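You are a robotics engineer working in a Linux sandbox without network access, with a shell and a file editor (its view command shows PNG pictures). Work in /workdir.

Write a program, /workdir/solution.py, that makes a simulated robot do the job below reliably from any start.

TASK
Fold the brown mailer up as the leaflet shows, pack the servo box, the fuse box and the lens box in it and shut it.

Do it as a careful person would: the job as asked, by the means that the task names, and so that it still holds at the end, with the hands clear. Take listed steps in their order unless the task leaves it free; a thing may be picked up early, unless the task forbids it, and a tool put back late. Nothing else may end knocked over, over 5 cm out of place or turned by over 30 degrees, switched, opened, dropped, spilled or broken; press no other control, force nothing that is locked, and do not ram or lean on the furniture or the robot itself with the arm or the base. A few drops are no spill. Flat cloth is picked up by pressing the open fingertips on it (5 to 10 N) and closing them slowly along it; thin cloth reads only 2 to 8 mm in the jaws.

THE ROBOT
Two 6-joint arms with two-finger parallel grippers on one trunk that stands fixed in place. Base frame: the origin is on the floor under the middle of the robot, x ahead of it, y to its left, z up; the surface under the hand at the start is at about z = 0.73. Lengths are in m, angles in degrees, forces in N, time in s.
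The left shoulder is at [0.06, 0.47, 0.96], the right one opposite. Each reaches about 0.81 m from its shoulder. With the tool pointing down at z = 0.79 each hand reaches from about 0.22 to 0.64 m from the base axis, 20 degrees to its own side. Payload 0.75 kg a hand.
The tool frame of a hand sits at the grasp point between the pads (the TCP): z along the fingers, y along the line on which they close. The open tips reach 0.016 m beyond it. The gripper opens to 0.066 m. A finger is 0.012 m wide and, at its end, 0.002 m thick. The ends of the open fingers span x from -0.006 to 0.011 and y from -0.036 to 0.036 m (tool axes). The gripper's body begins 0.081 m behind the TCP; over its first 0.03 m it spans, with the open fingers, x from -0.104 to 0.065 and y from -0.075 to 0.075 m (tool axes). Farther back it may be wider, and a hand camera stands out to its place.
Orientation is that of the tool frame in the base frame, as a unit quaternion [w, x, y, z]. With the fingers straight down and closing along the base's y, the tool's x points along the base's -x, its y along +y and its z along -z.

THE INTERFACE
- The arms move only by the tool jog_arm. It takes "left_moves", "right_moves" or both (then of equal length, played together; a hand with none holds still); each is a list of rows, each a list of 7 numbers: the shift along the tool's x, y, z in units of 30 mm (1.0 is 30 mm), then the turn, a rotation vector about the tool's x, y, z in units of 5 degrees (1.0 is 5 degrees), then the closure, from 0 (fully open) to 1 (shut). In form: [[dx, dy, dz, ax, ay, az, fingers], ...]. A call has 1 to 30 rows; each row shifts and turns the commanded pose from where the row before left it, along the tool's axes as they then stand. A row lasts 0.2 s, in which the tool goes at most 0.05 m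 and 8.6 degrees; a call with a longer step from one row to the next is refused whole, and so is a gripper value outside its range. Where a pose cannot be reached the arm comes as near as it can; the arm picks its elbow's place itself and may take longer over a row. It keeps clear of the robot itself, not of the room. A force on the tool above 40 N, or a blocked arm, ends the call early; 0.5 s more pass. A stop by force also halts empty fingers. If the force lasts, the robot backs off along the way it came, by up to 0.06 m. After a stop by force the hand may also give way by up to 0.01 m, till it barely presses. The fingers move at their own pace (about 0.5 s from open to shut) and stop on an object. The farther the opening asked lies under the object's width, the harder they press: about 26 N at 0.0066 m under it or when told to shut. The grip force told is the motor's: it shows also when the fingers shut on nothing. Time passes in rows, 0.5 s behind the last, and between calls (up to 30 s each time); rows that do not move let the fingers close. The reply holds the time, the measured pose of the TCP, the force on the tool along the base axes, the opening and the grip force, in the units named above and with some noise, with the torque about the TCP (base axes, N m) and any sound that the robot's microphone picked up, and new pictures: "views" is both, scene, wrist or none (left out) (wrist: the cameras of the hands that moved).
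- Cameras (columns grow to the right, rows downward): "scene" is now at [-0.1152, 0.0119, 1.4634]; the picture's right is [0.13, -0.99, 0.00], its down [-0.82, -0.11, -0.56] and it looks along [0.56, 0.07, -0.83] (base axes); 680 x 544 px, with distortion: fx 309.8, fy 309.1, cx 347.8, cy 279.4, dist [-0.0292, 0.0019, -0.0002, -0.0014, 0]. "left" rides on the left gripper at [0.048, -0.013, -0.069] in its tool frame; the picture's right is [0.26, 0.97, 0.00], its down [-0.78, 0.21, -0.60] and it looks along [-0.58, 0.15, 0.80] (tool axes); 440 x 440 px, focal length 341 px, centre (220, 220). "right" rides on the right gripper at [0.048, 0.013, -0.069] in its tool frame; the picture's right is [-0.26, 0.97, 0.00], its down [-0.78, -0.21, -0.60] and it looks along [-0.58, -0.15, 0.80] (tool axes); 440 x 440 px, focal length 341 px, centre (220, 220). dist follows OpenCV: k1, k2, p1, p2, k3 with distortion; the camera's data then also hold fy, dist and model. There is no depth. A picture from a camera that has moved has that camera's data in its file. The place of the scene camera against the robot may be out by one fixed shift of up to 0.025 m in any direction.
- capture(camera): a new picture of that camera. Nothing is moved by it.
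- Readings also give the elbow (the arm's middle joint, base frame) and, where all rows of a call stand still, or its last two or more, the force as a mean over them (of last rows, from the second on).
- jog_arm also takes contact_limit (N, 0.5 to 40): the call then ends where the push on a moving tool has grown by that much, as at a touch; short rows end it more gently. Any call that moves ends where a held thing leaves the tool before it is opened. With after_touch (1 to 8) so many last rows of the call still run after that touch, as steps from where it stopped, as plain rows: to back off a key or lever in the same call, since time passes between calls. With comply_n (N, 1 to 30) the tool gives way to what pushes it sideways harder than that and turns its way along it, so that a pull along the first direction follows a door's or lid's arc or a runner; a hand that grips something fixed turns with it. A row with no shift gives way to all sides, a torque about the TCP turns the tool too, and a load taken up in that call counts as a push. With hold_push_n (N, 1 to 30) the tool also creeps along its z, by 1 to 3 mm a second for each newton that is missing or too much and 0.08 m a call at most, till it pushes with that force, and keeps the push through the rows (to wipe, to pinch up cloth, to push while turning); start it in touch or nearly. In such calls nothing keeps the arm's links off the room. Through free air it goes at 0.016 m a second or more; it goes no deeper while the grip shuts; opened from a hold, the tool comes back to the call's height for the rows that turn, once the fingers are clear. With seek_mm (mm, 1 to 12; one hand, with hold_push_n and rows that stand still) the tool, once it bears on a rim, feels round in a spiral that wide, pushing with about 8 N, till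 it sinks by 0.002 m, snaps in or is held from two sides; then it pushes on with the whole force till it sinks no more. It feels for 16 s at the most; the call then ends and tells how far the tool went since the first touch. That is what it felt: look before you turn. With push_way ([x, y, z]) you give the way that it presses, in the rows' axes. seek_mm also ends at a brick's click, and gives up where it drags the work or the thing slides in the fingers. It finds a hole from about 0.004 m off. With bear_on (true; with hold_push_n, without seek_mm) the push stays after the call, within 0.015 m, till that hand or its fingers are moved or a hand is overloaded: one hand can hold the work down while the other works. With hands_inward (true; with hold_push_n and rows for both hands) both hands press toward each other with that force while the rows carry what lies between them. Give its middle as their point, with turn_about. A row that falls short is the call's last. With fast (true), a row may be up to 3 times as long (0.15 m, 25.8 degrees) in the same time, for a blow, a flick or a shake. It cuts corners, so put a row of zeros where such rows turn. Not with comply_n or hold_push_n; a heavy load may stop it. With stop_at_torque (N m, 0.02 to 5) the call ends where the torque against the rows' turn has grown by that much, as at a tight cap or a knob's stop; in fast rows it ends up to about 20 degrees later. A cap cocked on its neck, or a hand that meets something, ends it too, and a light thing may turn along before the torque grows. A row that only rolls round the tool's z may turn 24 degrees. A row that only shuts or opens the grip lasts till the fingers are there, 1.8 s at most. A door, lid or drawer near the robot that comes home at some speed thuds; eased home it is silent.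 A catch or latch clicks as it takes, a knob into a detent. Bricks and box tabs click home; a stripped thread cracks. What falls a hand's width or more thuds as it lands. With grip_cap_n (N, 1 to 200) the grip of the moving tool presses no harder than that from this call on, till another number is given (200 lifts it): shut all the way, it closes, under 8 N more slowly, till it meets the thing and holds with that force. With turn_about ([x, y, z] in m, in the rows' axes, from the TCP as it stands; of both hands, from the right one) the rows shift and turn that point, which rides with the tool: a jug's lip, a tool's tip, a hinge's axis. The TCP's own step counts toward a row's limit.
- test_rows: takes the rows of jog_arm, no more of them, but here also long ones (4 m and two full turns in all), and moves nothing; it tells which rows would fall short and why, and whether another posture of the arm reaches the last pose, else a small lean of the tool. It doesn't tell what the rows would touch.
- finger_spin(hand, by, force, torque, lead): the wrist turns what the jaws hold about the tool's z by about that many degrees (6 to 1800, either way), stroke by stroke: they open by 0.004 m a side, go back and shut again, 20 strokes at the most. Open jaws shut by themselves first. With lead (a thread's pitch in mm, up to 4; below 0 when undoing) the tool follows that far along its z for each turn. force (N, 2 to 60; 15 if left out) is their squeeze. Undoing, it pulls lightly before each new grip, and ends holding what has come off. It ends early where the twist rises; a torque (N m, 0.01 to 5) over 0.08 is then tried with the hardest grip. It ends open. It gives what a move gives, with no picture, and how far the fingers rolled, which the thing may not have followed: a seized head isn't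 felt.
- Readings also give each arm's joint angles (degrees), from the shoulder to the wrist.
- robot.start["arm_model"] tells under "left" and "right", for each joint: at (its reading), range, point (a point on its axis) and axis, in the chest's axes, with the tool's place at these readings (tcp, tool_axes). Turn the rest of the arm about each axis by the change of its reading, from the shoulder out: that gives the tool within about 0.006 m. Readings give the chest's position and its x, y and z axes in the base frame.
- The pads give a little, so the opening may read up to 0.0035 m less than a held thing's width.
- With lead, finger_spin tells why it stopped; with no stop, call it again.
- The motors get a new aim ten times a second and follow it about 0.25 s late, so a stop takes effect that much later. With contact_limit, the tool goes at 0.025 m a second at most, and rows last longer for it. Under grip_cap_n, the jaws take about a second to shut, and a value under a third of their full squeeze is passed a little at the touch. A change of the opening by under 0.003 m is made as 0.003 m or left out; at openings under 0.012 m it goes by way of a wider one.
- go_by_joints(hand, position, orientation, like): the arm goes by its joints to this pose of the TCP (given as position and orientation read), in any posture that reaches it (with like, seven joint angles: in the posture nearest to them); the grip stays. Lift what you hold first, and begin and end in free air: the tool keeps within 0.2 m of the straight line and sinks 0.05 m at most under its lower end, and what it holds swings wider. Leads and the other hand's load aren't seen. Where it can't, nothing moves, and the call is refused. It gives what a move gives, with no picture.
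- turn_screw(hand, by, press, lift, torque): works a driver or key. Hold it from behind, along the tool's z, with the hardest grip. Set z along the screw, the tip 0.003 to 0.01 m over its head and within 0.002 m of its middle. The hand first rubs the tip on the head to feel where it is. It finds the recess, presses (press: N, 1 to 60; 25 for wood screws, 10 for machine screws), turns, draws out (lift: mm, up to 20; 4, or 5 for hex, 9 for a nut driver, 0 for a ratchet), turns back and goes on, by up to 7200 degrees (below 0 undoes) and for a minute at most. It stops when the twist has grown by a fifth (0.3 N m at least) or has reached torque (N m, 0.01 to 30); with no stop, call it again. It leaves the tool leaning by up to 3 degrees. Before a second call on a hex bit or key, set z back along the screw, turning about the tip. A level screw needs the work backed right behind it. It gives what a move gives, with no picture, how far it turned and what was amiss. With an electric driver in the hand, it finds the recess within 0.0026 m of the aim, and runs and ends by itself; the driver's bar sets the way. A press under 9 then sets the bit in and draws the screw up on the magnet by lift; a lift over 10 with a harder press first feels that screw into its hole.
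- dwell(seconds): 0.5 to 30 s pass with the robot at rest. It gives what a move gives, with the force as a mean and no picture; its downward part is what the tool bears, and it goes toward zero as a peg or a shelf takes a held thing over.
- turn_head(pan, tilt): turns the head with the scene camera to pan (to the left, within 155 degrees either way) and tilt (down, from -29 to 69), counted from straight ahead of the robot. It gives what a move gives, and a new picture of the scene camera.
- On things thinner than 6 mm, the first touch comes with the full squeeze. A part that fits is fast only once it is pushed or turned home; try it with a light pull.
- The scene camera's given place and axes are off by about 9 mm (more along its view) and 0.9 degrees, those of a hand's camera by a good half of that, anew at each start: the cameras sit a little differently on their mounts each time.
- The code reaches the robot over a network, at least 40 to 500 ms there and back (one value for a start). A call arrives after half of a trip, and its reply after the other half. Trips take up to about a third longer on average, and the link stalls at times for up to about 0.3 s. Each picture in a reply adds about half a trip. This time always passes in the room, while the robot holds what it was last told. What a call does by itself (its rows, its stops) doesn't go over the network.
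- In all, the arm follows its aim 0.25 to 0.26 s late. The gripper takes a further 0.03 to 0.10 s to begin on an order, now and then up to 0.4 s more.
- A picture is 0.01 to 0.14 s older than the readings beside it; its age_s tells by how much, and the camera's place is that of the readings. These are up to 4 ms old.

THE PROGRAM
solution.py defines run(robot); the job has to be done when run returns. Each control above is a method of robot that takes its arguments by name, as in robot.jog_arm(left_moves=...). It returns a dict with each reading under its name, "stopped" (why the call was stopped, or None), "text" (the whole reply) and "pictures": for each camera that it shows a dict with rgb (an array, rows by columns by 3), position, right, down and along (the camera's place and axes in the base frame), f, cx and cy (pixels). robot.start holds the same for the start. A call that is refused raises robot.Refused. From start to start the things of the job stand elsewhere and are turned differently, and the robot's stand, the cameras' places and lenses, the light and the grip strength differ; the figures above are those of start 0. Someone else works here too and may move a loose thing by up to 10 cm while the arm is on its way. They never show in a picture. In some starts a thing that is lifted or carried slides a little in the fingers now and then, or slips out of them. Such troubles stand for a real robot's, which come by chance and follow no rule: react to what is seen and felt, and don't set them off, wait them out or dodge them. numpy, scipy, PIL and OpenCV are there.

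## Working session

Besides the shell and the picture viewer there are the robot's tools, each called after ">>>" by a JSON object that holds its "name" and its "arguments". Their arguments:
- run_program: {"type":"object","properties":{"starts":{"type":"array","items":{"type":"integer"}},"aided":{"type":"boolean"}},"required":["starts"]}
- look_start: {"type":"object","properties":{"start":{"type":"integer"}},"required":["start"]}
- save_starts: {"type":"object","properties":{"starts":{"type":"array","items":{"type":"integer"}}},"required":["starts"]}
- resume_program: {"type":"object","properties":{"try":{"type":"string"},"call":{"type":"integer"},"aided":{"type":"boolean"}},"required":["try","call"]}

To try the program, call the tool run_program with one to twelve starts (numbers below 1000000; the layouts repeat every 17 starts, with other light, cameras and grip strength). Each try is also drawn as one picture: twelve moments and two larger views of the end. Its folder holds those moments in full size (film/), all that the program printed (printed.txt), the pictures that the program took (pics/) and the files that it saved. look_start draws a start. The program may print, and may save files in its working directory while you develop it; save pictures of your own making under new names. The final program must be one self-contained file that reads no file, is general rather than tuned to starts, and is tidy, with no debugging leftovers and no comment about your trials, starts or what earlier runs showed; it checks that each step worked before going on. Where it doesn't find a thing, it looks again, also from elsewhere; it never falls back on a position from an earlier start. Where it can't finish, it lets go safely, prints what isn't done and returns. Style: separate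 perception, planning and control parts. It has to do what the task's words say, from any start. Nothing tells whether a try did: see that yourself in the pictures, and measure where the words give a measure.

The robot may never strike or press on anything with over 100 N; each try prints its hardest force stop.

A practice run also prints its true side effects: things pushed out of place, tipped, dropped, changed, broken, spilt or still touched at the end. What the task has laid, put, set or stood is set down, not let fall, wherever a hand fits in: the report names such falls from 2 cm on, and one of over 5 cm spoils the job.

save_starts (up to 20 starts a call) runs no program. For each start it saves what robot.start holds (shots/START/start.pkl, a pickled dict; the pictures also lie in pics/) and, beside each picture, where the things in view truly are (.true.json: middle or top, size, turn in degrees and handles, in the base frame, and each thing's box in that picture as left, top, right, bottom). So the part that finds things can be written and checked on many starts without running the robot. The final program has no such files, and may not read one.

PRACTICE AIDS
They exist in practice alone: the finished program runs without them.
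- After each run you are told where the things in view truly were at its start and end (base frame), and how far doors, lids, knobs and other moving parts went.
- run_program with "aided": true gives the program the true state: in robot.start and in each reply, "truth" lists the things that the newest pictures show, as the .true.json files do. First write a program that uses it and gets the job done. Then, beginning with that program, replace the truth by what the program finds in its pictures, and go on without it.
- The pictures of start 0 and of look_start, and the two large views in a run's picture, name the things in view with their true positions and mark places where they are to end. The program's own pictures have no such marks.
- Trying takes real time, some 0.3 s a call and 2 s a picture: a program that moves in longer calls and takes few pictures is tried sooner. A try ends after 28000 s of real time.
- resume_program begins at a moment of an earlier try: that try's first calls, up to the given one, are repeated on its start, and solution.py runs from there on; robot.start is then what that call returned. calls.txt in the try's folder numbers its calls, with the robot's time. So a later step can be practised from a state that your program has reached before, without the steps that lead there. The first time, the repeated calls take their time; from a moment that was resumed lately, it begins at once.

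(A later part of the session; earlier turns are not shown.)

```bash
cd /workdir; cat src/c_belief.py
```

```text
# ----------------------------------------------------------------------------
# Perception
# ----------------------------------------------------------------------------

def white_balanced(image):
    """The image with the colour cast of its light, nearly grey parts taken out."""
    pixels = image[::4, ::4].reshape(-1, 3) + 1
    warmth = np.log(pixels[:, 0] / pixels[:, 2])
    grey = pixels[(pixels[:, 1] > 80) & (pixels.max(1) < 245) & (warmth > -0.35) & (warmth < 0.16)]
    return image / np.median(grey / grey[:, 1:2], 0) if len(grey) > 200 else image


class View:
    """A picture with the readings that belong to it."""

    def __init__(self, name, reply):
        picture = reply["pictures"][name]
        self.name, self.rgb = name, np.ascontiguousarray(picture["rgb"])
        self.focal = vec(picture["f"], picture.get("fy", picture["f"]))
        self.centre = vec(picture["cx"], picture["cy"])
        self.dist = picture.get("dist", np.zeros(5))
        self.position = vec(*picture["position"])
        self.axes = Rotation.from_matrix(np.array([picture[k] for k in ("right", "down", "along")]).T).as_matrix()
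        self.joints = {hand: read_joints(reply, hand) for hand in SIDE}
        self.opening = {hand: reply[hand + "_gripper_width"] for hand in SIDE}
        if name in SIDE:
            position, axes = read_pose(reply, name)
            self.position, self.axes = axes.T @ (self.position - position), axes.T @ self.axes
        self.smooth = white_balanced(cv2.GaussianBlur(self.rgb.astype(np.float32), (0, 0), 0.8))

    def imagined(self, joints, opening):
        """The geometry of a view that this hand's camera would have with the arms at other joint angles."""
        view = copy.copy(self)
        view.joints, view.opening = joints, opening
        return view


class Camera:
    """A view's camera at an estimated pose."""

    def __init__(self, view, position, axes):
        self.view, self.position, self.axes = view, position, axes

    def depth(self, points):
        return (points - self.position) @ self.axes[:, 2]

    def project(self, points):
        local = (points - self.position) @ self.axes
        p = local[..., :2] / np.maximum(local[..., 2:], 0.005)
        k1, k2, p1, p2 = self.view.dist[:4]
        if k1:
            p = np.clip(p, -2, 2)
            x, y, r2 = p[..., 0], p[..., 1], (p * p).sum(-1)
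            p = p * (1 + k1 * r2 + k2 * r2 * r2)[..., None] + np.stack(
                [2 * p1 * x * y + p2 * (r2 + 2 * x * x), p1 * (r2 + 2 * y * y) + 2 * p2 * x * y], -1)
        return p * self.view.focal + self.view.centre

    def gradient(self, points, normals):
        """How many pixels along `normals` the points' pictures move for each metre that they move."""
        here = self.project(points)
        return np.stack([((self.project(points + 1e-5 * d) - here) * normals).sum(-1) / 1e-5 for d in (X, Y, Z)], -1)


POSE = slice(0, 3)
FOLD = {name: 3 + k for k, name in enumerate(HINGES)}
ZEROS = {"left": slice(19, 25), "right": slice(25, 31)}
MOUNT = {"left": slice(31, 37), "right": slice(37, 43), "scene": slice(43, 49)}
FOOT = {"left": slice(49, 52), "right": slice(52, 55)}
CALIBRATION, JITTER = slice(19, 55), slice(55, 61)


class Belief:
    """Gaussian estimate of the mailer's pose and folds and of the errors in joint zeros, cameras and arm feet.

    The last six entries hold the pose error of the one picture that is being fitted.
    """

    def __init__(self):
        self.x = np.zeros(JITTER.stop)
        spread = np.full(JITTER.stop, 1e-4)
        spread[POSE] = 0.3, 0.3, 1.0
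        for hand in SIDE:
            spread[ZEROS[hand]] = np.radians([1.2, 0.7, 0.7, 3.5, 2.0, 3.0])
            spread[FOOT[hand]] = 5 * MM, 5 * MM, 2 * MM
            spread[MOUNT[hand]] = [4 * MM] * 3 + [0.007] * 3
        spread[MOUNT["scene"]] = [15 * MM] * 3 + [0.012] * 3
        self.cov = np.diag(spread ** 2)
        self.jitter = np.repeat([0.5 * MM, 0.002], 3)

    def copy(self):
        return copy.deepcopy(self)

    def reset(self, index, value, spread):
        self.x[index] = value
        self.cov[index, :] = 0
        self.cov[:, index] = 0
        self.loosen(index, spread)

    def loosen(self, index, spread):
        extra = np.zeros(len(self.x))
        extra[index] = np.square(spread)
        self.cov += np.diag(extra)

    def spread(self, index):
        return np.sqrt(np.diag(self.cov)[index])

    def expect(self, name, degrees, spread):
        self.reset(FOLD[name], np.radians(degrees), np.radians(spread))

    def doubt(self, name, spread):
        self.loosen(FOLD[name], np.radians(spread))

    def unsettle(self, slip, creep):
        """Allows for the mailer having slipped (m) and for its raised folds having crept (degrees)."""
        self.loosen(POSE, (slip, slip, slip / 0.12))
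        for name in HINGES:
            if any(self.fold(hinge) > 4 for hinge in lineage(name)):
                self.doubt(name, creep)

    def adopt(self, other):
        self.x, self.cov = other.x.copy(), other.cov.copy()

    def end_calibration(self):
        """Holds the robot's errors fixed from now on; what is left of them is put down to the single pictures."""
        self.reset(CALIBRATION, self.x[CALIBRATION], 1e-5)
        self.jitter = 1.6 * self.jitter

    @property
    def origin(self):
        return vec(self.x[0], self.x[1], TABLE)

    @property
    def axes(self):
        return turn(Z, self.x[2])

    def fold(self, name):
        return np.degrees(self.x[FOLD[name]])

    def frames(self, folds=None):
        angles = {name: self.x[k] for name, k in FOLD.items()}
        angles.update({name: np.radians(angle) for name, angle in (folds or {}).items()})
        return panel_frames(self.origin, self.axes, angles)

    def point(self, u, v, z, panel="floor", folds=None):
        """Where a point of a panel is, given in flat coordinates (mm); `folds` overrides angles."""
        rotation, shift = self.frames(folds)[panel]
        return rotation @ vec(u, v, z) * MM + shift

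    def arm(self, hand, joints):
        tool, axes, pivots, directions = chain(hand, joints + self.x[ZEROS[hand]])
        return tool + self.x[FOOT[hand]], axes, pivots + self.x[FOOT[hand]], directions

    def camera(self, view):
        mount, jitter = self.x[MOUNT[view.name]], self.x[JITTER]
        position, axes = view.position + mount[:3], from_rotvec(mount[3:]) @ view.axes
        if view.name in SIDE:
            tool, tool_axes = self.arm(view.name, view.joints[view.name])[:2]
            position, axes = tool + tool_axes @ position, tool_axes @ axes
        return Camera(view, position + jitter[:3], from_rotvec(jitter[3:]) @ axes)

    def jacobian(self, view, panels, points, gradients):
        """Change of measurements with the state, given their gradients in the places of panel points."""
        rows = np.zeros((len(points), len(self.x)))

        def swing(pivot, axis):
            return (np.cross(axis, points - pivot) * gradients).sum(1)

        rows[:, :2], rows[:, 2] = gradients[:, :2], swing(self.origin, Z)
        frames = self.frames()
        for name, column in FOLD.items():
            moved = np.isin(panels, [p for p in PANELS if name in lineage(p)])
            rotation, shift = frames[name]
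            rows[:, column] = moved * swing(rotation @ PANELS[name].hinge + shift, rotation @ PANELS[name].axis)
        eye, carrier = self.camera(view).position, np.eye(3)
        if view.name in SIDE:
            _, carrier, pivots, directions = self.arm(view.name, view.joints[view.name])
            rows[:, ZEROS[view.name]] = -np.stack([swing(*joint) for joint in zip(pivots, directions)], 1)
            rows[:, FOOT[view.name]] = -gradients
        for columns, axes in ((MOUNT[view.name], carrier), (JITTER, np.eye(3))):
            rows[:, columns] = -np.hstack([gradients @ axes, np.cross(points - eye, gradients) @ axes])
        return rows


def card_mask(view):
    """The pixels that have the colour of brown card."""
    red, green, blue = np.moveaxis(np.log(view.smooth + 4), 2, 0)
    warmth = red - blue
    return (warmth > 0.22) & (warmth < 0.95) & (red - green > 0.15 * warmth) & (red - green < 0.62 * warmth)


def robot_mask(belief, view, spread=20):
    """The pixels that the robot may cover, with all that is black within `spread` pixels of its arms."""
    camera, mask = belief.camera(view), np.zeros(view.rgb.shape[:2], np.uint8)

    def cover(solid):
        between = np.vstack([(solid[:, None] * t + solid * (1 - t)).reshape(-1, 3) for t in (0.2, 0.5, 1)])
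        between = between[camera.depth(between) > 0.015]
        if len(between):
            cv2.fillConvexPoly(mask, cv2.convexHull(camera.project(between).astype(np.int32)), 1)

    for hand in SIDE:
        tool, axes, pivots, _ = belief.arm(hand, view.joints[hand])
        for part in both_fingers(FINGER, view.opening[hand]) + ([] if hand == view.name else HAND_BODY):
            cover(tool + part @ axes.T)
        if hand != view.name:
            cover(np.vstack([pivots[k] + box_corners([-30] * 3, [30] * 3) for k in (2, 3)]))
    if spread:
        dark = (view.smooth.max(2) < 75) & ~card_mask(view) & (grown(mask, spread) > 0)
        mask |= cv2.morphologyEx(dark.astype(np.uint8), cv2.MORPH_OPEN, np.ones((7, 7), np.uint8))
    for y in np.arange(-0.6, 0.6, 0.1):
        cover(np.array([(x, y + dy, PLATE_TOP) for x in (0, PLATE_FRONT) for dy in (0, 0.1)]))
    return grown(mask, 4)


def grown(mask, pixels):
    return cv2.dilate(mask, np.ones((2 * pixels + 1,) * 2, np.uint8))


class TableMap:
    """A grid over the table, seen from above; rows run along x and columns along y."""

    def __init__(self, cell, corner=(0.05, -0.5), size=(0.75, 1.2)):
        self.cell = cell
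        rows, columns = np.mgrid[0:int(size[0] / cell), 0:int(size[1] / cell)]
        self.places = vec(*corner) + cell * np.stack([rows, columns], -1)
        self.xs, self.ys = self.places[:, 0, 0], self.places[0, :, 1]

    def sample(self, camera, image, height):
        points = np.dstack([self.places, np.full(self.places.shape[:2], TABLE + height)])
        pixels = np.where(camera.depth(points)[..., None] > 0.03, camera.project(points), -9)
        return cv2.remap(image.astype(np.float32), pixels.astype(np.float32), None, cv2.INTER_LINEAR)


def match_mailer(belief, view, yaws):
    """Where on the table the mailer's shape, folded as believed, best covers the card in a view: x, y and yaw."""
    grid, half, camera = TableMap(4 * MM), 90, belief.camera(view)
    evidence = np.where(robot_mask(belief, view) | (view.smooth.max(2) < 45), 0, np.where(card_mask(view), 1, -1))
    evidence = np.pad(grid.sample(camera, evidence, 0), half)
    trial, best = belief.copy(), (-np.inf,)
    for trial.x[2] in yaws:
        shape = np.zeros((2 * half + 1,) * 2, np.uint8)
        for name, (rotation, shift) in trial.frames().items():
            rays = PANELS[name].outline @ rotation.T + shift - camera.position
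            cast = camera.position + rays * (TABLE - camera.position[2]) / np.minimum(rays[:, 2:], -0.01)
            cv2.fillPoly(shape, [np.round((cast - trial.origin)[:, 1::-1] / grid.cell + half).astype(np.int32)], 1)
        scores = cv2.matchTemplate(evidence, 2 * shape.astype(np.float32) - grown(shape, 6), cv2.TM_CCORR)
        cell = np.unravel_index(np.argmax(scores), scores.shape)
        best = max(best, (scores[cell], *grid.places[cell], trial.x[2]))
    return vec(*best[1:])


Edges = namedtuple("Edges", "panels points pixels normals outline")


def visible_edges(belief, view):
    """The edge pieces that a view should show. On the mailer's outline, the normals point away from the card."""
    camera, frames = belief.camera(view), belief.frames()
    points = np.array([flat @ frames[name][0].T + frames[name][1] for name, flat in zip(EDGE_PANELS, EDGE_POINTS)])
    pixels, depth = camera.project(points), camera.depth(points[:, 2])
    tangents = pixels[:, -1] - pixels[:, 0]
    keep = ((depth > 0.04) & (np.linalg.norm(tangents, axis=1) > 2.5)
            & np.all((pixels[:, 2] > -30) & (pixels[:, 2] < vec(*view.rgb.shape[1::-1]) + 30), 1))
    panels, points, pixels, depth, tangents = (a[keep] for a in (EDGE_PANELS, points, pixels, depth, tangents))
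    middle, pixel_size = points[:, 2], depth[:, None] / view.focal[0]
    across = unit(np.cross(points[:, -1] - points[:, 0], middle - camera.position))
    probes = [middle + side * reach * across for reach in (0.3 * MM, 3 * pixel_size) for side in (-1, 1)]
    ranges, faces = cast_rays(frames, camera.position, np.vstack(probes))
    ranges, faces = ranges.reshape(4, -1), faces.reshape(4, -1, 3)
    empty = np.isinf(ranges)
    unhidden = np.abs(np.minimum(*ranges[:2]) - 1) * depth < 2.5 * MM
    outline = (empty[0] != empty[1]) & np.all(empty[:2] == empty[2:], 0)
    crease = ~empty.any(0) & (np.linalg.norm(faces[0] - faces[1], axis=1) > 0.5) & (pixel_size[:, 0] < 1.1 * MM)
    away = camera.project(middle + np.where(empty[0], -1, 1)[:, None] * MM * across) - pixels[:, 2]
    normals = unit(tangents[:, ::-1] * (-1, 1))
    normals *= np.sign((away * normals).sum(1))[:, None]
    keep = unhidden & (outline | crease)
    return Edges(*(a[keep] for a in (panels, points, pixels, normals, outline)))


def find_steps(view, mask, edges, reach, count=4):
    """For each edge piece, the offsets of the clearest steps along its normal and their odds of being that edge."""
    offsets = np.arange(-reach - 2.0, reach + 2.1, 0.5)
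    line = edges.pixels[:, :, None] + offsets[:, None] * edges.normals[:, None, None]
    where = [line[..., 1], line[..., 0]]
    hidden = map_coordinates(mask, where, order=0, cval=1).any(1)
    red, blue = (map_coordinates(view.smooth[..., k], where, order=1).mean(1) for k in (0, 2))
    signal = np.where(hidden, np.nan, np.where(edges.outline[:, None], red - blue, red))
    fall = np.nan_to_num(signal[:, :-6] - signal[:, 6:])
    fall = np.where(edges.outline[:, None], fall, np.abs(fall))
    before, at, after = fall[:, :-2], fall[:, 1:-1], fall[:, 2:]
    contrast = at / (np.maximum(red[:, 1:-7], red[:, 7:-1]) + 20)
    odds = np.where(edges.outline[:, None], 600 * (contrast - 0.09), 300 * (contrast - 0.05))
    odds = np.clip(odds, 0, np.where(edges.outline, 100, 25)[:, None])
    odds *= (at > before) & (at >= after) & (before > 0) & (after > 0)
    fine = offsets[4:-4] + 0.25 * (before - after) / np.minimum(before - 2 * at + after, -1e-6)
    best = np.argsort(-odds / (1 + (offsets[4:-4] / reach) ** 2), 1)[:, :count]
    return np.take_along_axis(fine, best, 1), np.take_along_axis(odds, best, 1)


def best_pairing(mean, cov, rows, steps, odds, noise, width=24):
    """Pairs edge pieces with steps by a beam search over Kalman updates: the best mean, covariance and score."""
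    means, covs, scores = mean[None], cov[None], np.zeros(1)
    for k in np.argsort(np.einsum("ij,jk,ik->i", rows, cov, rows) / (odds.max(1) + 1e-9)):
        gains = covs @ rows[k]
        variances = (gains @ rows[k] + noise[k] ** 2)[:, None]
        errors = steps[k] - (means @ rows[k])[:, None]
        rewards = np.log(odds[k] + 1e-9) - 0.5 * (np.log(2 * np.pi * variances) + errors ** 2 / variances)
        skip = np.where(rewards.max(1) > 1, -2.0, 0.0)
        options = scores[:, None] + np.column_stack([rewards, skip])
        parents, picks = np.unravel_index(np.argsort(-options, None)[:width], options.shape)
        alive = options[parents, picks] > options.max() - 25
        parents, picks = parents[alive], picks[alive]
        weighted = gains[parents] / variances[parents] * (picks < len(odds[k]))[:, None]
        means = means[parents] + weighted * errors[parents, np.minimum(picks, len(odds[k]) - 1), None]
        covs = covs[parents] - weighted[:, :, None] * gains[parents, None]
        scores = options[parents, picks]
    return means[0], covs[0], scores[0]


def edge_model(belief, view, edges):
    """How the edges' places (in pixels along their normals) change with the state, and how true the model is."""
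    gradients = belief.camera(view).gradient(edges.points[:, 2], edges.normals)
    error = np.where(edges.outline, 0.3, 0.6) * MM * np.linalg.norm(gradients, axis=1)
    return belief.jacobian(view, edges.panels, edges.points[:, 2], gradients), error


def uncovered(mask, edges):
    return ~map_coordinates(mask, edges.pixels.T[::-1], order=0, cval=1).any(0)


Fit = namedtuple("Fit", "belief score found expected")


def fit_edges(prior, view, mask, begin):
    """Fits the mailer's edges in a view, setting out from the state `begin`.

    Also gives a score, and how many pieces of the outline were found of those expected.
    """
    fit = prior.copy()
    fit.x = begin.copy()
    for slack, limit in ((1.5, 60), (1.0, 40), (0.6, 8), (0.5, 4)):
        edges = visible_edges(fit, view)
        if len(edges.panels) < 4:
            return Fit(prior, 0, 0, 0)
        rows, error = edge_model(fit, view, edges)
        reach = np.clip(3 * np.sqrt(np.einsum("ij,jk,ik->i", rows, prior.cov, rows).max()), 4, limit)
        steps, odds = find_steps(view, mask, edges, np.ceil(reach))
        noise = np.hypot(slack, error)
        change, fit.cov, score = best_pairing(prior.x - fit.x, prior.cov, rows, steps, odds, noise)
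        fit.x = fit.x + change
    found = np.any((np.abs(steps - (rows @ change)[:, None]) < 2.5 * noise[:, None]) & (odds > 0), 1)
    expected = edges.outline & uncovered(mask, edges)
    return Fit(fit, score, found[expected].sum(), expected.sum())


def fit_mailer(belief, view):
    """The best fit of the mailer in a view; folds that are little known are tried from several angles."""
    prior, mask = belief.copy(), robot_mask(belief, view)
    prior.reset(JITTER, 0, prior.jitter)
    best = fit_edges(prior, view, mask, prior.x)
    for index in FOLD.values():
        spread, base = prior.spread(index), best.belief.x
        if spread > np.radians(9):
            for side in (-2, -1, 1, 2) if spread > np.radians(14) else (-1.5, 1.5):
                begin = base.copy()
                begin[index] = max(0, prior.x[index] + side * spread)
                best = max(best, fit_edges(prior, view, mask, begin), key=lambda fit: fit.score)
    best.belief.reset(JITTER, 0, 1e-4)
    return best


def search_mailer(belief, view):
    """The best fit of the mailer in a view when it may lie anywhere on the table."""
    moved = belief.copy()
    moved.reset(POSE, match_mailer(belief, view, np.radians(np.arange(-180, 180, 4))), (0.02, 0.02, 0.1))
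    moved.cov[POSE, POSE] += np.diag(np.square([*2 * belief.spread(MOUNT[view.name])[:2], 0]))
    return fit_mailer(moved, view)


def trusted(fit):
    return fit.score > 10 and fit.found >= (0.5 if fit.score > 25 else 0.75) * fit.expected


def updated(belief, views):
    """The belief after some views of one moment; the first is the scene camera's.

    The views are tried in each order, from the belief as it is, as it would be after a knock, and with the mailer
    anywhere on the table; what explains them best is kept.
    """
    def outcome(state, order, score):
        seen = False
        for view in order:
            fit = fit_mailer(state, view)
            if trusted(fit):
                state, score, seen = fit.belief, score + fit.score, seen or view is views[0]
        return score, seen, state

    knocked = belief.copy()
    knocked.unsettle(8 * MM, 5)
    outcomes = [outcome(prior, order, odds) for prior, odds in ((belief, 0), (knocked, -8))
                for order in itertools.permutations(views)]
    if not max(outcomes, key=lambda item: item[0])[1]:
        fit = search_mailer(knocked, views[0])
        if trusted(fit):
            outcomes.append(outcome(fit.belief, views[1:], fit.score - 20))
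    return max(outcomes, key=lambda item: item[0])[2]


def spreads_after(belief, view):
    """The spreads that the belief would have after a view."""
    edges, cov = visible_edges(belief, view), belief.cov.copy()
    cov[JITTER, JITTER] = np.diag(belief.jitter ** 2)
    rows, error = edge_model(belief, view, edges)
    noise = np.hypot(0.5, error) * np.where(edges.outline, 1.5, 3)
    rows = (rows / noise[:, None])[uncovered(robot_mask(belief, view, 0), edges)]
    return np.sqrt(np.diag(cov - cov @ rows.T @ np.linalg.solve(rows @ cov @ rows.T + np.eye(len(rows)), rows @ cov)))
```

```bash
cd /workdir; cat src/d_table.py src/f_plan.py
```

```text
Bay = namedtuple("Bay", "right left far clearings")
Box = namedtuple("Box", "name place yaw")
BOX_SIZE = {"servo": vec(58, 36, 18) * MM, "fuse": vec(50, 34, 18) * MM, "lens": vec(44, 36, 18) * MM}
BOX_HEIGHT = 18 * MM


def survey_bay(belief, view):
    """The working place: from the table's right edge to the yellow line, and up to the leaflet's foot."""
    grid, camera = TableMap(3 * MM), belief.camera(view)
    seen = grid.sample(camera, 1 - robot_mask(belief, view), 0) > 0.99
    red, green, blue = np.moveaxis(np.log(grid.sample(camera, view.smooth, 0) + 4), 2, 0)
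    plain = seen & ~(grid.sample(camera, card_mask(view), 0) > 0)
    near = (grid.xs < 0.56)[:, None]
    yellow = (plain & near & (green - blue > 0.5) & (red - green < 0.25)).sum(0) * (grid.ys > belief.x[1])
    steps = np.abs(np.roll(green, 2, 1) - np.roll(green, -2, 1)) * (plain & np.roll(plain, 3, 1) & np.roll(plain, -3, 1))
    edge = (np.minimum(steps, 0.3) * near).sum(0) * (grid.ys < belief.x[1] - 0.15) * (grid.ys > -0.48)
    if yellow.max() < 15 or edge.max() < 2:
        return None
    right, left = grid.ys[edge.argmax()], grid.ys[yellow > 0.7 * yellow.max()].min() + 5 * MM
    middle = (grid.ys > right + 0.08) & (grid.ys < left - 0.12)
    rise = (np.roll(green, -3, 0) - green > 0.08) & plain & np.roll(plain, -3, 0)
    foot = np.flatnonzero((rise[:, middle].mean(1) > 0.4) & (grid.xs > 0.5))
    return Bay(right, left, grid.xs[foot[0]], []) if len(foot) else None


def key_colour(name, colours):
    """Where the colour that marks a box is: the servo's blue, the fuse label's red, the lens box's black."""
    red, green, blue = np.moveaxis(np.log(colours + 4), -1, 0)
    if name == "servo":
        return (blue - red > 0.55) & (blue > np.log(60))
    if name == "fuse":
        return (red - green > 0.14) & (red - green > 0.72 * (red - blue))
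    return (green < np.log(0.5 * np.percentile(colours[..., 1], 75))) & (np.abs(red - blue) < 0.25)


def spot_boxes(belief, view, name, bay):
    """Places in and just beside the bay where a patch of the box's colour is."""
    grid, camera = TableMap(2 * MM, (0.15, bay.right - 0.01), (bay.far - 0.15, bay.left - bay.right + 0.11)), belief.camera(view)
    height = 0.8 * BOX_HEIGHT
    colours = grid.sample(camera, view.smooth, height)
    patches = key_colour(name, colours) & (grid.sample(camera, 1 - robot_mask(belief, view, 0), height) > 0.99)
    patches = cv2.morphologyEx(patches.astype(np.uint8), cv2.MORPH_CLOSE, np.ones((5, 5), np.uint8))
    _, _, stats, centres = cv2.connectedComponentsWithStats(patches)
    smallest, largest = (12, 350) if name == "fuse" else (70, 1100)
    return [grid.places[0, 0] + grid.cell * centre[::-1] for (_, _, width, length, area), centre in zip(stats, centres)
            if smallest < area < largest and 4 < min(width, length) and max(width, length) < 48]


def fit_box(belief, view, name, near, base=0.0, reach=28):
    """The box whose top best matches a hand's view within `reach` mm of a place, or None; it stands at height `base`."""
    length, width = np.round(BOX_SIZE[name][:2] / MM).astype(int)
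    half, camera = reach + 42, belief.camera(view)
    grid = TableMap(MM, near[:2] - half * MM, [(2 * half + 1.5) * MM] * 2)
    colours = grid.sample(camera, view.smooth, base + BOX_HEIGHT)
    seen = grid.sample(camera, 1 - robot_mask(belief, view, 0), base + BOX_HEIGHT) > 0.99
    key = key_colour(name, colours)
    white = ~key_colour("lens", colours) & (np.ptp(np.log(colours + 4), axis=2) < 0.2)
    layers = np.dstack([np.log(colours[..., ::2] + 8), seen, white if name == "fuse" else key]).astype(np.float32)
    inner = np.zeros((length + 1, width + 1), np.float32)
    inner[2:-2, 2:-2], inner[4:-4, 4:-4] = 1, 0
    ends, flanks = np.zeros_like(inner), np.zeros_like(inner)
    ends[[0, -1], 2:-2], flanks[2:-2, [0, -1]] = 1, 1
    best = (0,)
    for yaw in np.arange(0, 180, 1.5):
        turned = cv2.warpAffine(layers, cv2.getRotationMatrix2D((half, half), -yaw, 1), seen.shape)
        score = 0
        for axis, sides in ((0, ends), (1, flanks)):
            step = np.abs(np.roll(turned, 1, axis) - np.roll(turned, -1, axis))[..., :2].max(2)
            strength = np.where(turned[..., 2] > 0.99, step / (step + 0.06), 0.3).astype(np.float32)
            score += cv2.matchTemplate(strength, sides / sides.sum(), cv2.TM_CCORR) / 3
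        score += cv2.matchTemplate(turned[..., 3].copy(), inner / inner.sum(), cv2.TM_CCORR) / 3
        cell = np.unravel_index(score.argmax(), score.shape)
        best = max(best, (score[cell], yaw, cell[0] + length / 2 - half, cell[1] + width / 2 - half))
    score, yaw, along, across = best
    box = Box(name, vec(*near[:2], TABLE + base) + rot(Z, yaw) @ vec(along, across, 0) * MM, yaw)
    top = np.all(np.abs((grid.places - box.place[:2]) @ rot(Z, yaw)[:2, :2]) < BOX_SIZE[name][:2] / 2 - 2 * MM, 2)
    marked = key[top].mean()
    labelled = 0.05 < marked < 0.5 if name == "fuse" else 0.4 < marked < 0.95
    return box if score > 0.74 and labelled and seen[top].mean() > 0.8 else None

# ----------------------------------------------------------------------------
# Planning
# ----------------------------------------------------------------------------

def attitude(hand, lean, pitch=0, spin=0):
    """Tool axes in the mailer's frame, from fingers down and closing along v.

    The hand leans toward its own side and pitches toward the lid; a spin of 90 degrees
    turns its camera toward its own side.
    """
    s = SIDE[hand]
    return rot(Y, pitch) @ rot(X, -s * lean) @ rot(Z, -s * spin) @ DOWN


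def home(hand):
    """Where a hand waits, out of the scene camera's way."""
    return Pose(vec(0.27, SIDE[hand] * 0.40, 0.96), DOWN, 0.0)


def above(pose, back=0.06):
    return shifted(pose, -back * pose.axes[:, 2] + Z * 0.02)


def swung(pose, pivot, axis, degrees):
    rotation = rot(axis, degrees)
    return Pose(pivot + rotation @ (pose.position - pivot), rotation @ pose.axes, pose.grip)


def off_table(pose, height=4 * MM):
    return shifted(pose, Z * max(0, TABLE + height - finger_cloud(pose)[:, 2].min()))


def between_keys(keys, at):
    """A row between those of a table of key values; `at` counts rows."""
    return [np.interp(at, range(len(keys)), column) for column in np.transpose(keys)]


def finger_cloud(pose, finger=0):
    plus, minus = both_fingers(FINGER_POINTS, FULL_OPENING * (1 - pose.grip))
    return pose.position + {1: plus, -1: minus, 0: np.vstack([plus, minus])}[finger] @ pose.axes.T


def body_cloud(pose):
    return pose.position + BODY_POINTS @ pose.axes.T


def distance_map(outline):
    """Distance (m) from an outline on a millimetre grid, with the grid's corner."""
    corner = outline[:, :2].min(0) - 40 * MM
    cells = (outline[:, 1::-1] - corner[::-1]) / MM
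    outside = np.ones(tuple(np.ceil(cells.max(0)[::-1]).astype(int) + 41), np.uint8)
    cv2.fillPoly(outside, [np.round(cells).astype(np.int32)], 0)
    return cv2.distanceTransform(outside, cv2.DIST_L2, 5) * MM, corner


PANEL_DISTANCE = {name: distance_map(panel.outline) for name, panel in PANELS.items()}


def beside_panel(name, flat):
    """How far points in flat coordinates lie beside a panel's outline (40 mm at most)."""
    distance, corner = PANEL_DISTANCE[name]
    cells = np.clip(np.round((flat[:, :2] - corner) / MM).astype(int), 0, np.array(distance.shape) - 1)
    return distance[cells[:, 0], cells[:, 1]]


def panel_gap(frames, name, points):
    flat = (points - frames[name][1]) @ frames[name][0]
    return np.hypot(beside_panel(name, flat), flat[:, 2] - CARD / 2).min() - CARD / 2


JOINT_RANGE = np.radians([(-170, 170), (-100, 68), (22, 160), (-165, 165), (8, 122), (-170, 170)])
CLEARANCE = 14 * MM
LEAFLET_SLOPE = 0.2


def reachable_joints(hand, pose):
    q = upright_joints(hand, pose.position, pose.axes)
    return q if q is not None and np.all((q > JOINT_RANGE[:, 0]) & (q < JOINT_RANGE[:, 1])) else None


def arm_cloud(hand, joints, grip):
    """Points on the fingers, the hand and the forearm."""
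    position, axes, pivots, directions = chain(hand, joints)
    pose = Pose(position, axes, grip)
    ring = 35 * MM * np.array([directions[2], -directions[2], *(s * np.cross(*directions[2:4]) for s in (1, -1))])
    forearm = (np.linspace(pivots[2], pivots[3], 16)[:, None] + ring).reshape(-1, 3)
    return np.vstack([finger_cloud(pose)[::4], body_cloud(pose), forearm])


def box_cloud(box):
    length, width, height = BOX_SIZE[box.name] / MM
    corners = box_corners((-length / 2, -width / 2, 0), (length / 2, width / 2, height))
    return box.place + surface_points(corners, 5 * MM) @ rot(Z, box.yaw).T


def room_gap(bay, points):
    """How far points stay from the robot's plate, the leaflets and the things in the next bay.

    The bay's clearings are places where a box was seen, so that nothing else stands there.
    """
    x, y, height = (points - Z * TABLE).T

    def corner(beside, over):
        return np.hypot(np.maximum(beside, 0), np.maximum(over, 0)).min()

    to_leaflet, to_line = bay.far + LEAFLET_SLOPE * height - x, bay.left - y
    for place in bay.clearings:
        to_line[np.hypot(x - place[0], y - place[1]) < 0.08] = 0.1
    return min(corner(x - PLATE_FRONT, height + TABLE - PLATE_TOP), to_leaflet.min(),
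               corner(to_leaflet - 0.06, to_line + 0.01),
               corner(to_line + 0.035, height - 0.075), corner(to_line + 0.13, height - 0.11))


def panel_outlines(frames):
    return {name: PANELS[name].outline @ rotation.T + shift for name, (rotation, shift) in frames.items()}


class Obstacles:
    """What a hand keeps clear of: the mailer, the bay's bounds, and `others`, points on boxes and the other arm.

    `load` holds points on what the hand carries, in the tool's frame.
    """

    def __init__(self, hand, frames, bay, others, load=()):
        self.hand, self.frames, self.bay = hand, frames, bay
        self.raised = [name for name, outline in panel_outlines(frames).items() if outline[:, 2].max() > TABLE + 6 * MM]
        self.others, self.load = cKDTree(np.reshape(others, (-1, 3))), np.reshape(load, (-1, 3))

    def gap(self, joints, grip, table=True):
        position, axes = chain(self.hand, joints)[:2]
        points = np.vstack([arm_cloud(self.hand, joints, grip), position + self.load @ axes.T])
        return min(points[:, 2].min() - TABLE - CARD if table else np.inf, room_gap(self.bay, points),
                   self.others.query(points[::2], distance_upper_bound=0.06)[0].min(),
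                   *(panel_gap(self.frames, name, points) for name in self.raised))

    def room_at(self, pose, table=True):
        """The gap at a pose; below zero where the arm cannot reach it."""
        joints = reachable_joints(self.hand, pose)
        return -1.0 if joints is None else self.gap(joints, pose.grip, table)


def joint_line(start, end, step=np.radians(6)):
    return np.linspace(start, end, 2 + int(np.abs(end - start).max() / step))[1:]


def waypoints(belief, hand):
    """Places beside, before and over the mailer through which a hand may travel."""
    places = ((-10, 230, 190), (-60, 230, 120), (-50, 130, 130), (-40, 40, 130), (-60, 330, 200), (100, 260, 200),
              (130, 260, 90))
    return [belief.point(u, SIDE[hand] * v, z) for u, v, z in places] + [home(hand).position]


def plan_route(obstacles, start, goal, places):
    """Poses that lead from one pose to another through free air, by way of some of the given places."""
    hand = obstacles.hand
    ends = [upright_joints(hand, pose.position, pose.axes) for pose in (start, goal)]
    if ends[0] is None or ends[1] is None:
        raise NoWay(f"the {hand} arm cannot reach {np.round(goal.position, 3)}")
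    stops = [shifted(pose, Z * lift) for pose in (start, goal) for lift in (0.025, 0.06, 0.12)]
    stops += [shifted(pose, -0.04 * pose.axes[:, 2]) for pose in (start, goal)]
    stops += [Pose(place, axes, goal.grip) for place in places for axes in (start.axes, goal.axes, DOWN)]
    nodes = ends + [q for q in (reachable_joints(hand, stop) for stop in stops) if q is not None]
    grip = min(start.grip, goal.grip)
    gaps = [min(obstacles.gap(q, grip), 1.5 * CLEARANCE) for q in nodes]
    places = [chain(hand, q)[0] for q in nodes]

    def cost(a, b):
        return 0.05 + np.linalg.norm(places[a] - places[b]) + 0.08 * np.abs(nodes[a] - nodes[b]).max()

    def free(a, b):
        line = joint_line(nodes[a], nodes[b], np.radians(2))
        slack = 0.5 * MM * np.arange(len(line)) - MM
        needed = np.minimum(CLEARANCE, np.minimum(gaps[a] + slack, gaps[b] + slack[::-1]))
        return all(obstacles.gap(q, grip) >= need for q, need in zip(line[:-1], needed))

    queue, done = [(0.0, 0.0, [0])], {k for k in range(2, len(nodes)) if gaps[k] < CLEARANCE}
    while queue:
        _, spent, route = heapq.heappop(queue)
        last = route[-1]
        if last in done or (len(route) > 1 and not free(route[-2], last)):
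            continue
        if last == 1:
            return [Pose(*chain(hand, q)[:2], goal.grip)
                    for a, b in zip(route, route[1:]) for q in joint_line(nodes[a], nodes[b])]
        done.add(last)
        for k in set(range(len(nodes))) - done:
            heapq.heappush(queue, (spent + cost(last, k) + cost(k, 1), spent + cost(last, k), route + [k]))
    raise NoWay(f"no free way for the {hand} hand")


CALIBRATION_VIEWS = (  # lean, pitch, spin, the point looked at (u, v), distance
    (15, 20, 0, (120, 30), 0.3), (35, 0, -20, (130, 60), 0.2), (5, 0, 40, (40, 70), 0.26),
    (0, 0, 90, (60, 40), 0.3), (5, -15, 150, (30, 100), 0.24), (0, -20, 100, (140, 90), 0.18))
WORKING_VIEWS = (
    (25, 0, -90, (60, 60), 0.22), (50, 0, 0, (40, 90), 0.18), (45, 0, 90, (40, 130), 0.17),
    (5, -24, 180, (20, 70), 0.17))


def camera_pose(hand, target, distance, axes):
    """The pose from which a hand's camera looks straight at a target."""
    s = SIDE[hand]
    return Pose(target - axes @ (vec(48, -13 * s, -69) * MM + distance * vec(-0.58, 0.15 * s, 0.80)), axes, 0.0)


def vantage_near(obstacles, target, distance, lean, pitch, spin, room=0.04):
    """A free pose for looking at a target, with an attitude as near as may be to the given one, or None."""
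    changes = sorted(itertools.product(range(-20, 50, 10), range(-30, 31, 10)), key=lambda change: np.hypot(*change))
    poses = (camera_pose(obstacles.hand, target, distance, attitude(obstacles.hand, lean + a, pitch + b, spin))
             for a, b in changes)
    return next((pose for pose in poses if obstacles.room_at(pose) > room), None)


def best_vantages(belief, obstacles, view, hinges):
    """Free poses for the camera of `view`, first those that would tell most about some hinges and the mailer's place."""
    hand = view.name
    target = np.mean([belief.point(*PANELS[name].outline.mean(0) / MM, name) for name in hinges], 0)
    weights = np.zeros(len(belief.x))
    weights[POSE], weights[[FOLD[name] for name in hinges]] = (10, 10, 1), 1
    rated = []
    for *angles, distance in itertools.product((0, 25, 50), (-25, 0, 25), (-90, 0, 90, 170), (0.17, 0.26)):
        pose = camera_pose(hand, target, distance, belief.axes @ attitude(hand, *angles))
        if obstacles.room_at(pose) > 0.03:
            joints = reachable_joints(hand, pose) - belief.x[ZEROS[hand]]
            imagined = view.imagined({**view.joints, hand: joints}, {**view.opening, hand: FULL_OPENING})
            effort = 1 + 0.08 * np.abs(joints - view.joints[hand]).max()
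            rated.append((effort * spreads_after(belief, imagined) @ weights, pose))
    return [pose for _, pose in sorted(rated, key=lambda item: item[0])]
```

```bash
cd /workdir; cat src/g_poses.py src/h_layout.py
```

```text
def pushing_pose(belief, hinge, angle, spot, axes, grip=1.0, finger=0, panel=None, folds=None):
    """The pose whose fingers hold a hinge at an angle by bearing on a panel's outer face.

    The fingertip is near `spot` (flat u, v in mm); where the finger's flank would meet the panel first,
    the hand stands back by that much.
    """
    panel = panel or hinge
    rotation, shift = belief.frames({**(folds or {}), hinge: angle})[panel]
    pose = at_tip(rotation @ vec(*spot, 0) * MM + shift, axes, grip, finger)
    flat = (finger_cloud(pose, finger) - shift) @ rotation
    intrusion = flat[beside_panel(panel, flat) < 1.5 * MM, 2].max(initial=0)
    return pose._replace(position=pose.position - intrusion * rotation[:, 2])


def inner_normal(belief, panel, folds):
    return belief.frames(folds)[panel][0][:, 2]


ANCHOR = (0, 153, 32, -90)  # u, v, lean, spin


def anchor_pose(belief, hand, height, hold=ANCHOR):
    """Both open fingers on a flat part of the blank, which keeps it from sliding and from turning."""
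    u, v, lean, spin = hold
    return at_tip(belief.point(u, SIDE[hand] * v, height), belief.axes @ attitude(hand, lean, 0, spin), 0.0)


def towed(pose, start, end):
    """Where a hand's pose goes when the mailer under it goes from one place (x, y, yaw) to another."""
    rotation = turn(Z, end[2] - start[2])
    position = vec(*end[:2], 0) + rotation @ (pose.position - vec(*start[:2], 0))
    return Pose(position, rotation @ pose.axes, pose.grip)


Nip = namedtuple("Nip", "panel spot finger tilt roll gap push squeeze")
NIP_LEVEL = -2.7  # the roll at which one finger stands on the card and the other on the table


def nip_for(hand, part):
    """How a hand creases up a flat panel; `finger` is the one that stands on the card."""
    s = SIDE[hand]
    return {"inner": Nip(hand + " inner", (0, 216 * s), -s, 0, 42, 5, 15, 6),
            "wing": Nip(hand + " wing", (184, 132.4 * s), -s, -28, 33, 8, 15, 6),
            "front": Nip("front", (-115.7, -35 * s), s, -25, 40, 3.5, 19, 11)}[part]


def nip_axes(outward, nip, roll):
    closing = -nip.finger * outward
    upright = np.array([np.cross(closing, -Z), closing, -Z]).T
    return rot(np.cross(outward, Z), roll) @ rot(closing, nip.tilt) @ upright


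def tilt_rise(nip):
    """How much higher the middle of a tilted fingertip is than its lower corner."""
    return 5.75 * MM * abs(np.sin(np.radians(nip.tilt)))


def nip_pose(belief, nip, roll, opening=FULL_OPENING):
    """One finger stands on the card behind a hinge, the other at the panel's edge; a roll lifts that edge."""
    outward = belief.axes @ PANELS[nip.panel].outward
    foot = belief.point(*nip.spot, 3.3) - (FULL_OPENING - nip.gap * MM) * outward
    rise = tilt_rise(nip) + 2.5 * MM * np.sin(np.radians(roll))
    return at_tip(foot + Z * rise, nip_axes(outward, nip, roll), grip_for(opening / MM), nip.finger)


def curl_pose(belief, nip, start, angle):
    """The outer finger of the nip, turning the front wall over from the angle `start`."""
    inward, under = belief.axes @ X, np.interp(angle, (55, 90), (59 * np.sin(np.radians(start)) - 4, 21))
    if angle < 84:
        point = belief.point(*nip.spot, 0, "front", {"front": angle}) + (0.1 * inward - Z) * under * MM
    else:
        point = belief.point(nip.spot[0] + under, nip.spot[1], 0, "front", {"front": angle})
    grip = np.interp(angle, (min(start, 70), 80), (0, 0.67))
    return at_tip(point + Z * tilt_rise(nip), nip_axes(-inward, nip, 0), grip, -nip.finger)


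def scoop_pose(belief, hand, v):
    """The hand leaning over, its lower finger on the table, to slide under a wing."""
    s = SIDE[hand]
    return at_tip(belief.point(184, s * v, 4.5), belief.axes @ attitude(hand, 52), 0.0, s)


def wing_hold_pose(belief, hand, back, grip=1.0):
    """The hand holding a wing while the back wall, and the lid with it, stand at an angle."""
    s, wing, along = SIDE[hand], hand + " wing", scoop_pose(belief, hand, 0).axes[:, 2]
    closing = -unit(np.cross(along, belief.axes @ rot(-Y, back) @ X))
    folds = {"back": back, wing: np.degrees(np.arctan(np.tan(np.radians(36)) * np.cos(np.radians(back))))}
    axes = np.array([np.cross(closing, along), closing, along]).T
    return at_tip(belief.point(184, s * 110, 1.5, wing, folds), axes, grip, s)


def back_push_pose(belief, hand, angle):
    return pushing_pose(belief, "back", angle, (235, SIDE[hand] * 55), belief.axes @ attitude(hand, 45), panel="tuck")


def ear_push_pose(belief, hand, wall, angle):
    share = min(1, angle / 138)
    u, angles = (-90, (35, 5, 70)) if wall == "front" else (82, (43 + 9 * share, -10 - 4 * share, 75 - 13 * share))
    axes = belief.axes @ attitude(hand, *angles)
    return pushing_pose(belief, f"{hand} {wall} ear", angle, (u, SIDE[hand] * 125), axes)


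EAR_FLANK = TIP + vec(9.95, 0, -14) * MM


def ear_hold_pose(belief, hand, share):
    """The fingers' flanks on the two ears of a side; as `share` goes to 1 they draw front and back wall upright."""
    s = SIDE[hand]
    axes = belief.axes @ attitude(hand, 52, 0, 90) @ rot(vec(0.956, 0, 0.292), -14 * s)
    folds = {wall: belief.fold(wall) + share * (92 - belief.fold(wall)) for wall in ("front", "back")}
    front, back = (belief.point(u, 133 * s, 1.5, f"{hand} {wall} ear", folds) for u, wall in zip((-103.3, 103.3), folds))
    return Pose((front + back) / 2 - axes @ EAR_FLANK, axes, grip_for(abs((back - front) @ axes[:, 1]) / MM - 14))


def ear_hold_correction(belief, pose, upright=88):
    """The ear hold closed or opened, and rocked, so that front and back wall come nearer to upright."""
    front, back = belief.fold("front"), belief.fold("back")
    narrower = 0.6 * MM * (2 * upright - front - back)
    pose = swung(pose, pose.position + pose.axes @ TIP, belief.axes @ Y, np.clip(1.2 * (front - back), -4, 4))
    return shifted(pose, -0.42 * narrower * Z)._replace(grip=min(1, pose.grip + narrower / FULL_OPENING))


WALL_KEYS = (  # outer, top and inner fold; the finger's reach past the inner hinge; lean, pitch, spin; opening; u; push
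    (0, 0, 20, 52, 44, 0, 90, 40, 20, 0),
    (0, 3, 36, 49, 44, 0, 90, 40, 20, 1),
    (0, 3, 36, 24, 44, 0, 90, 40, 20, 1),
    (16, 8, 36, 23, 48, 0, 90, 40, 20, 2),
    (45, 8, 40, 27, 34, -8, 125, 37, 12, 2),
    (90, 8, 42, 32, 16, -22, 175, 34, 8, 2),
    (68, 2, 30, 6, 18, -22, 175, 34, 8, 0),
    (90, 6, 34, 6, 14, -24, 180, 34, 8, 3),
    (91, 40, 40, 6, 8, -24, 180, 34, 8, 9),
    (91, 68, 40, 7, 3, -24, 180, 34, 8, 7),
    (91, 88, 42, 9, 0, -24, 180, 34, 8, 4),
    (90, 94, 48, 27, 0, -24, 180, 38, 8, 2),
    (90, 96, 60, 52, 0, -24, 180, 38, 8, 1))
WALL_UPRIGHT, WALL_ROLLED = 7, len(WALL_KEYS) - 1


def wall_hinges(hand):
    return [f"{hand} {part}" for part in ("outer", "top", "inner")]


def wall_pose(belief, hand, keys):
    """The finger that lifts a side wall and rolls it over its ears, and the force that it needs."""
    *angles, reach, lean, pitch, spin, opening, u, push = keys
    folds, inner, s = dict(zip(wall_hinges(hand), angles)), hand + " inner", SIDE[hand]
    axes = belief.axes @ attitude(hand, lean, pitch, spin)
    pose = pushing_pose(belief, inner, folds[inner], (u, s * (159 + reach)), axes, grip_for(opening), s, folds=folds)
    return off_table(pose, 3 * MM), push * inner_normal(belief, inner, folds)


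def over_wall_pose(belief, hand, u, v, z, opening):
    return at_tip(belief.point(u, SIDE[hand] * v, z), belief.axes @ attitude(hand, 0, -24, 180), grip_for(opening))


def wall_pinch_pose(belief, hand, opening):
    """The jaws round a rolled side wall at this opening, the outer finger at the outer wall."""
    return over_wall_pose(belief, hand, 8, 94.5 - opening / 2, 12, opening)


def inside_hold_pose(belief, hand, spot):
    """Shut fingers on the packed box that stands at a spot, which holds the mailer down."""
    return at_tip(spot + Z * (BOX_HEIGHT + 2 * MM), belief.axes @ attitude(hand, 8, -26, 180))


def wall_hold_pose(belief, hand):
    """One finger on top of a side wall, the hand leaning out of the lid's way."""
    s = SIDE[hand]
    return at_tip(belief.point(0, s * 89.5, 62.3), belief.axes @ attitude(hand, 55), 0.55, -s)


def tuck_hold_pose(belief, hand, angle, grip=1.0):
    point = belief.point(256, SIDE[hand] * 58, 1.5, "tuck", {"tuck": angle})
    return at_tip(point, belief.axes @ attitude(hand, 72, -angle, -90), grip)


def wing_pose(belief, hand, angle):
    """One finger behind the lid, the other folding a wing toward it."""
    s, opening = SIDE[hand], np.interp(angle, (0, 100, 120, 140, 160, 175), (52, 48, 41, 30, 19, 9))
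    axes = belief.axes @ attitude(hand, 70, 0, -90)
    return pushing_pose(belief, hand + " wing", angle, (172, s * 120), axes, grip_for(opening), s)


def crease_pose(belief, hand, lid, tuck):
    """The fingers on the root of the tuck, drawing the lid forward."""
    share = np.clip((lid + tuck - 60) / 116, 0, 1)
    axes = belief.axes @ attitude(hand, 35 - 28 * share, -5 - 44 * share)
    return pushing_pose(belief, "tuck", tuck, (238.5, -SIDE[hand] * 30), axes, 0.94, folds={"lid": lid})


def straddle_pose(belief, hand, lid, tuck, reach=31):
    """One finger on the tuck and one on the lid, astride their crease."""
    s, opening = SIDE[hand], 2 * reach * np.cos(np.radians(tuck / 2)) + 3.3
    axes = belief.axes @ attitude(hand, 12, 90 - lid - tuck / 2, 90)
    return pushing_pose(belief, "tuck", tuck, (225.5 + reach, -s * 30), axes, grip_for(opening), -s, folds={"lid": lid})


def lid_press_pose(belief, hand, lid, opening=52, pitch=-12):
    s, axes = SIDE[hand], belief.axes @ attitude(hand, 12, pitch, 90)
    return pushing_pose(belief, "lid", lid, (194.5, -s * 30), axes, grip_for(opening), s)


def work_places(bay):
    """Where the mailer is to lie (x, y, yaw): while it is flat, and once its back wall is up."""
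    y = np.clip(0, bay.right + 0.245, bay.right + 0.31)
    return vec(min(0.28, bay.far - 0.29), y, 0), vec(0.38, y, 0)


def supposed(belief, place, folds=()):
    """The belief with the mailer at another place and, where given, with other folds."""
    other = belief.copy()
    other.x[POSE] = place
    for name in folds:
        other.x[FOLD[name]] = np.radians(folds[name])
    return other


def lies_at(belief, place, distance, degrees):
    off = belief.x[POSE] - place
    return np.hypot(*off[:2]) < distance and abs(off[2]) < np.radians(degrees)


def tow_plan(belief, obstacles, place):
    """A hand, its hold on the flat blank, and how far toward a place it can tow the blank with that hold."""
    holds = [(u, v, lean, spin) for u, v in ((86, 50), (30, 60), (170, 40), (0, 153))
             for lean, spin in ((25, -90), (25, 0), (10, 90), (0, 90))]
    start = belief.x[POSE]
    for share in (1, 0.5, 0.25):
        way = [supposed(belief, start + k * share * (place - start)) for k in (0, 0.25, 0.5, 0.75, 1)]
        for hold, hand in itertools.product(holds, SIDE):
            poses = [above(anchor_pose(belief, hand, 14, hold))] + [anchor_pose(b, hand, 6, hold) for b in way]
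            if all(obstacles[hand].room_at(pose, table=False) > 0.012 for pose in poses):
                return hand, hold, way[-1].x[POSE]
    raise Failure("neither hand can tow the blank")


FLAT_WORK_ROOM = ((-30, 30, -245, 245), (150, 218, 130, 245))  # rectangles of u and v; v counts toward the lead hand
UPRIGHT_WORK_ROOM = ((-170, 62, -225, 225), (-110, 100, -172, 172), (-25, 65, -260, 260))


def lead_hand(bay):
    """The hand that reaches best over the middle of the work."""
    return "left" if work_places(bay)[0][1] > -0.03 else "right"


def work_room(bay, place, rectangles):
    """The outlines of the room that the hands need on the table round the mailer."""
    scale = vec(1, SIDE[lead_hand(bay)]) * MM
    return [place[:2] + np.array([(u0, v0), (u1, v0), (u1, v1), (u0, v1)]) * scale for u0, u1, v0, v1 in rectangles]


def swept_room(belief, place):
    """The outlines that the mailer's low panels pass through on the way to a place."""
    return [outline[:, :2] for step in np.linspace(belief.x[POSE], place, 12)
            for outline in panel_outlines(supposed(belief, step).frames()).values()
            if outline[:, 2].min() < TABLE + 0.025]


class Zones:
    """Parts of the table that are to be free of boxes."""

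    def __init__(self, outlines):
        self.grid = TableMap(2 * MM, (0, -0.6), (0.8, 1.3))
        free = np.ones(self.grid.places.shape[:2], np.uint8)
        for outline in outlines:
            cv2.fillPoly(free, [self.cells(outline)[:, ::-1].astype(np.int32)], 0)
        self.distance = cv2.distanceTransform(free, cv2.DIST_L2, 5) * self.grid.cell

    def cells(self, points):
        return np.round((points[:, :2] - self.grid.places[0, 0]) / self.grid.cell).astype(int)

    def gap(self, box):
        return self.distance[tuple(self.cells(box_rim(box)).T)].min()


def box_rim(box):
    shares = np.array([(a, b, 0) for a in (-0.5, -0.25, 0, 0.25, 0.5) for b in (-0.5, 0, 0.5)])
    return box.place + (shares * BOX_SIZE[box.name]) @ rot(Z, box.yaw).T


Grasp = namedtuple("Grasp", "hand quarter tilt")  # with an even quarter turn the jaws span the box's width
GRASPS = list(itertools.starmap(Grasp, itertools.product(SIDE, range(4), (0, 10, 18, 26, -12, -24))))
HOVER = 0.07
SLOTS = {"servo": (6, -32, 0), "fuse": (26, 25, 90), "lens": (-19, 25, 90)}  # u, v, yaw
OPEN_BOX = {"front": 90, "back": 90, **{f"{side} {part}": 90 for side in SIDE
                                        for part in ("front ear", "back ear", "outer", "top", "inner")}}


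def grasp_width(box, grasp):
    return BOX_SIZE[box.name][1 - grasp.quarter % 2]


def grasp_pose(box, grasp, play=18):
    """The hand round a box with its jaws `play` millimetres wider than the box."""
    axes = rot(Z, box.yaw + 90 * grasp.quarter) @ DOWN @ rot(Y, grasp.tilt)
    return at_tip(box.place + 7 * MM * Z, axes, grip_for(grasp_width(box, grasp) / MM + play))


def way_in(box, grasp, inside):
    """From where a box is lowered to its place, and to where the hand backs off."""
    pose = grasp_pose(box, grasp, 5)
    return shifted(pose, -0.085 * pose.axes[:, 2] if inside else 0.03 * Z)


def slot(belief, name):
    u, v, yaw = SLOTS[name]
    return Box(name, belief.point(u, v, CARD / MM), np.degrees(belief.x[2]) + yaw)


def is_packed(belief, box):
    return np.all(np.abs((box_rim(box) - belief.point(4, 0, 0)) @ belief.axes[:, :2]) < vec(48, 74) * MM)


def rated_grasps(box, obstacles, grasps=GRASPS):
    """The grasps that fit round a box where it stands, each with the room that it has."""
    rated = {}
    for grasp in grasps:
        pose = grasp_pose(box, grasp)
        room = min(obstacles[grasp.hand].room_at(shifted(pose, Z * lift), table=False) for lift in (0, 0.03, HOVER))
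        if room > 4 * MM:
            rated[grasp] = min(room, (FULL_OPENING - grasp_width(box, grasp)) / 2)
    return rated


def best_transfer(grasps, target, obstacles, inside):
    """Of some rated grasps, the one with the most room for setting the box down at a target: (grasp, target) or None.

    The target may come back turned by half a turn.
    """
    best, most = None, 2 * MM
    for (grasp, room), half_turn in itertools.product(grasps.items(), (0, 180)):
        turned = target._replace(yaw=target.yaw + half_turn)
        for pose in (grasp_pose(turned, grasp, 5), way_in(turned, grasp, inside)):
            room = min(room, 0.02, obstacles[grasp.hand].room_at(pose, table=False)) if room > most else room
        if room > most:
            best, most = (grasp, turned), room
    return best


def parking_plan(box, grasps, bay, obstacles, zones, later, target, packing_obstacles):
    """A grasp and a place outside some zones for a box, or None.

    Near places are preferred, those outside the zones `later`, and those from which one grasp takes the box to its target.
    """
    packing = [grasp for grasp in GRASPS if best_transfer({grasp: 1}, target, packing_obstacles, True)]
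    places = [Box(box.name, vec(x, y, TABLE), yaw) for x in np.arange(bay.far - 0.03, 0.22, -0.0125)
              for y in np.arange(bay.right + 0.032, bay.left - 0.02, 0.0125) for yaw in (0, 90, 45, 135)]
    costed = [(np.linalg.norm(place.place - box.place) + 0.3 * bool(later and later.gap(place) < 6 * MM), place)
              for place in places if within_bay(bay, box_rim(place)) and zones.gap(place) > 6 * MM]
    best, least = None, np.inf
    for cost, place in sorted(costed, key=lambda item: item[0]):
        if cost < min(least, 0.75) and abs(place.place[1] - box.place[1]) < 0.3:
            cost += 0 if rated_grasps(place, packing_obstacles, packing) else 0.2 if later else np.inf
            transfer = cost < least and best_transfer(grasps, place, obstacles, False)
            if transfer:
                best, least = transfer, cost
    return best


def within_bay(bay, points):
    return np.all((points[:, :2] > (0.2, bay.right + 0.012)) & (points[:, :2] < (bay.far - 0.008, bay.left)))
```

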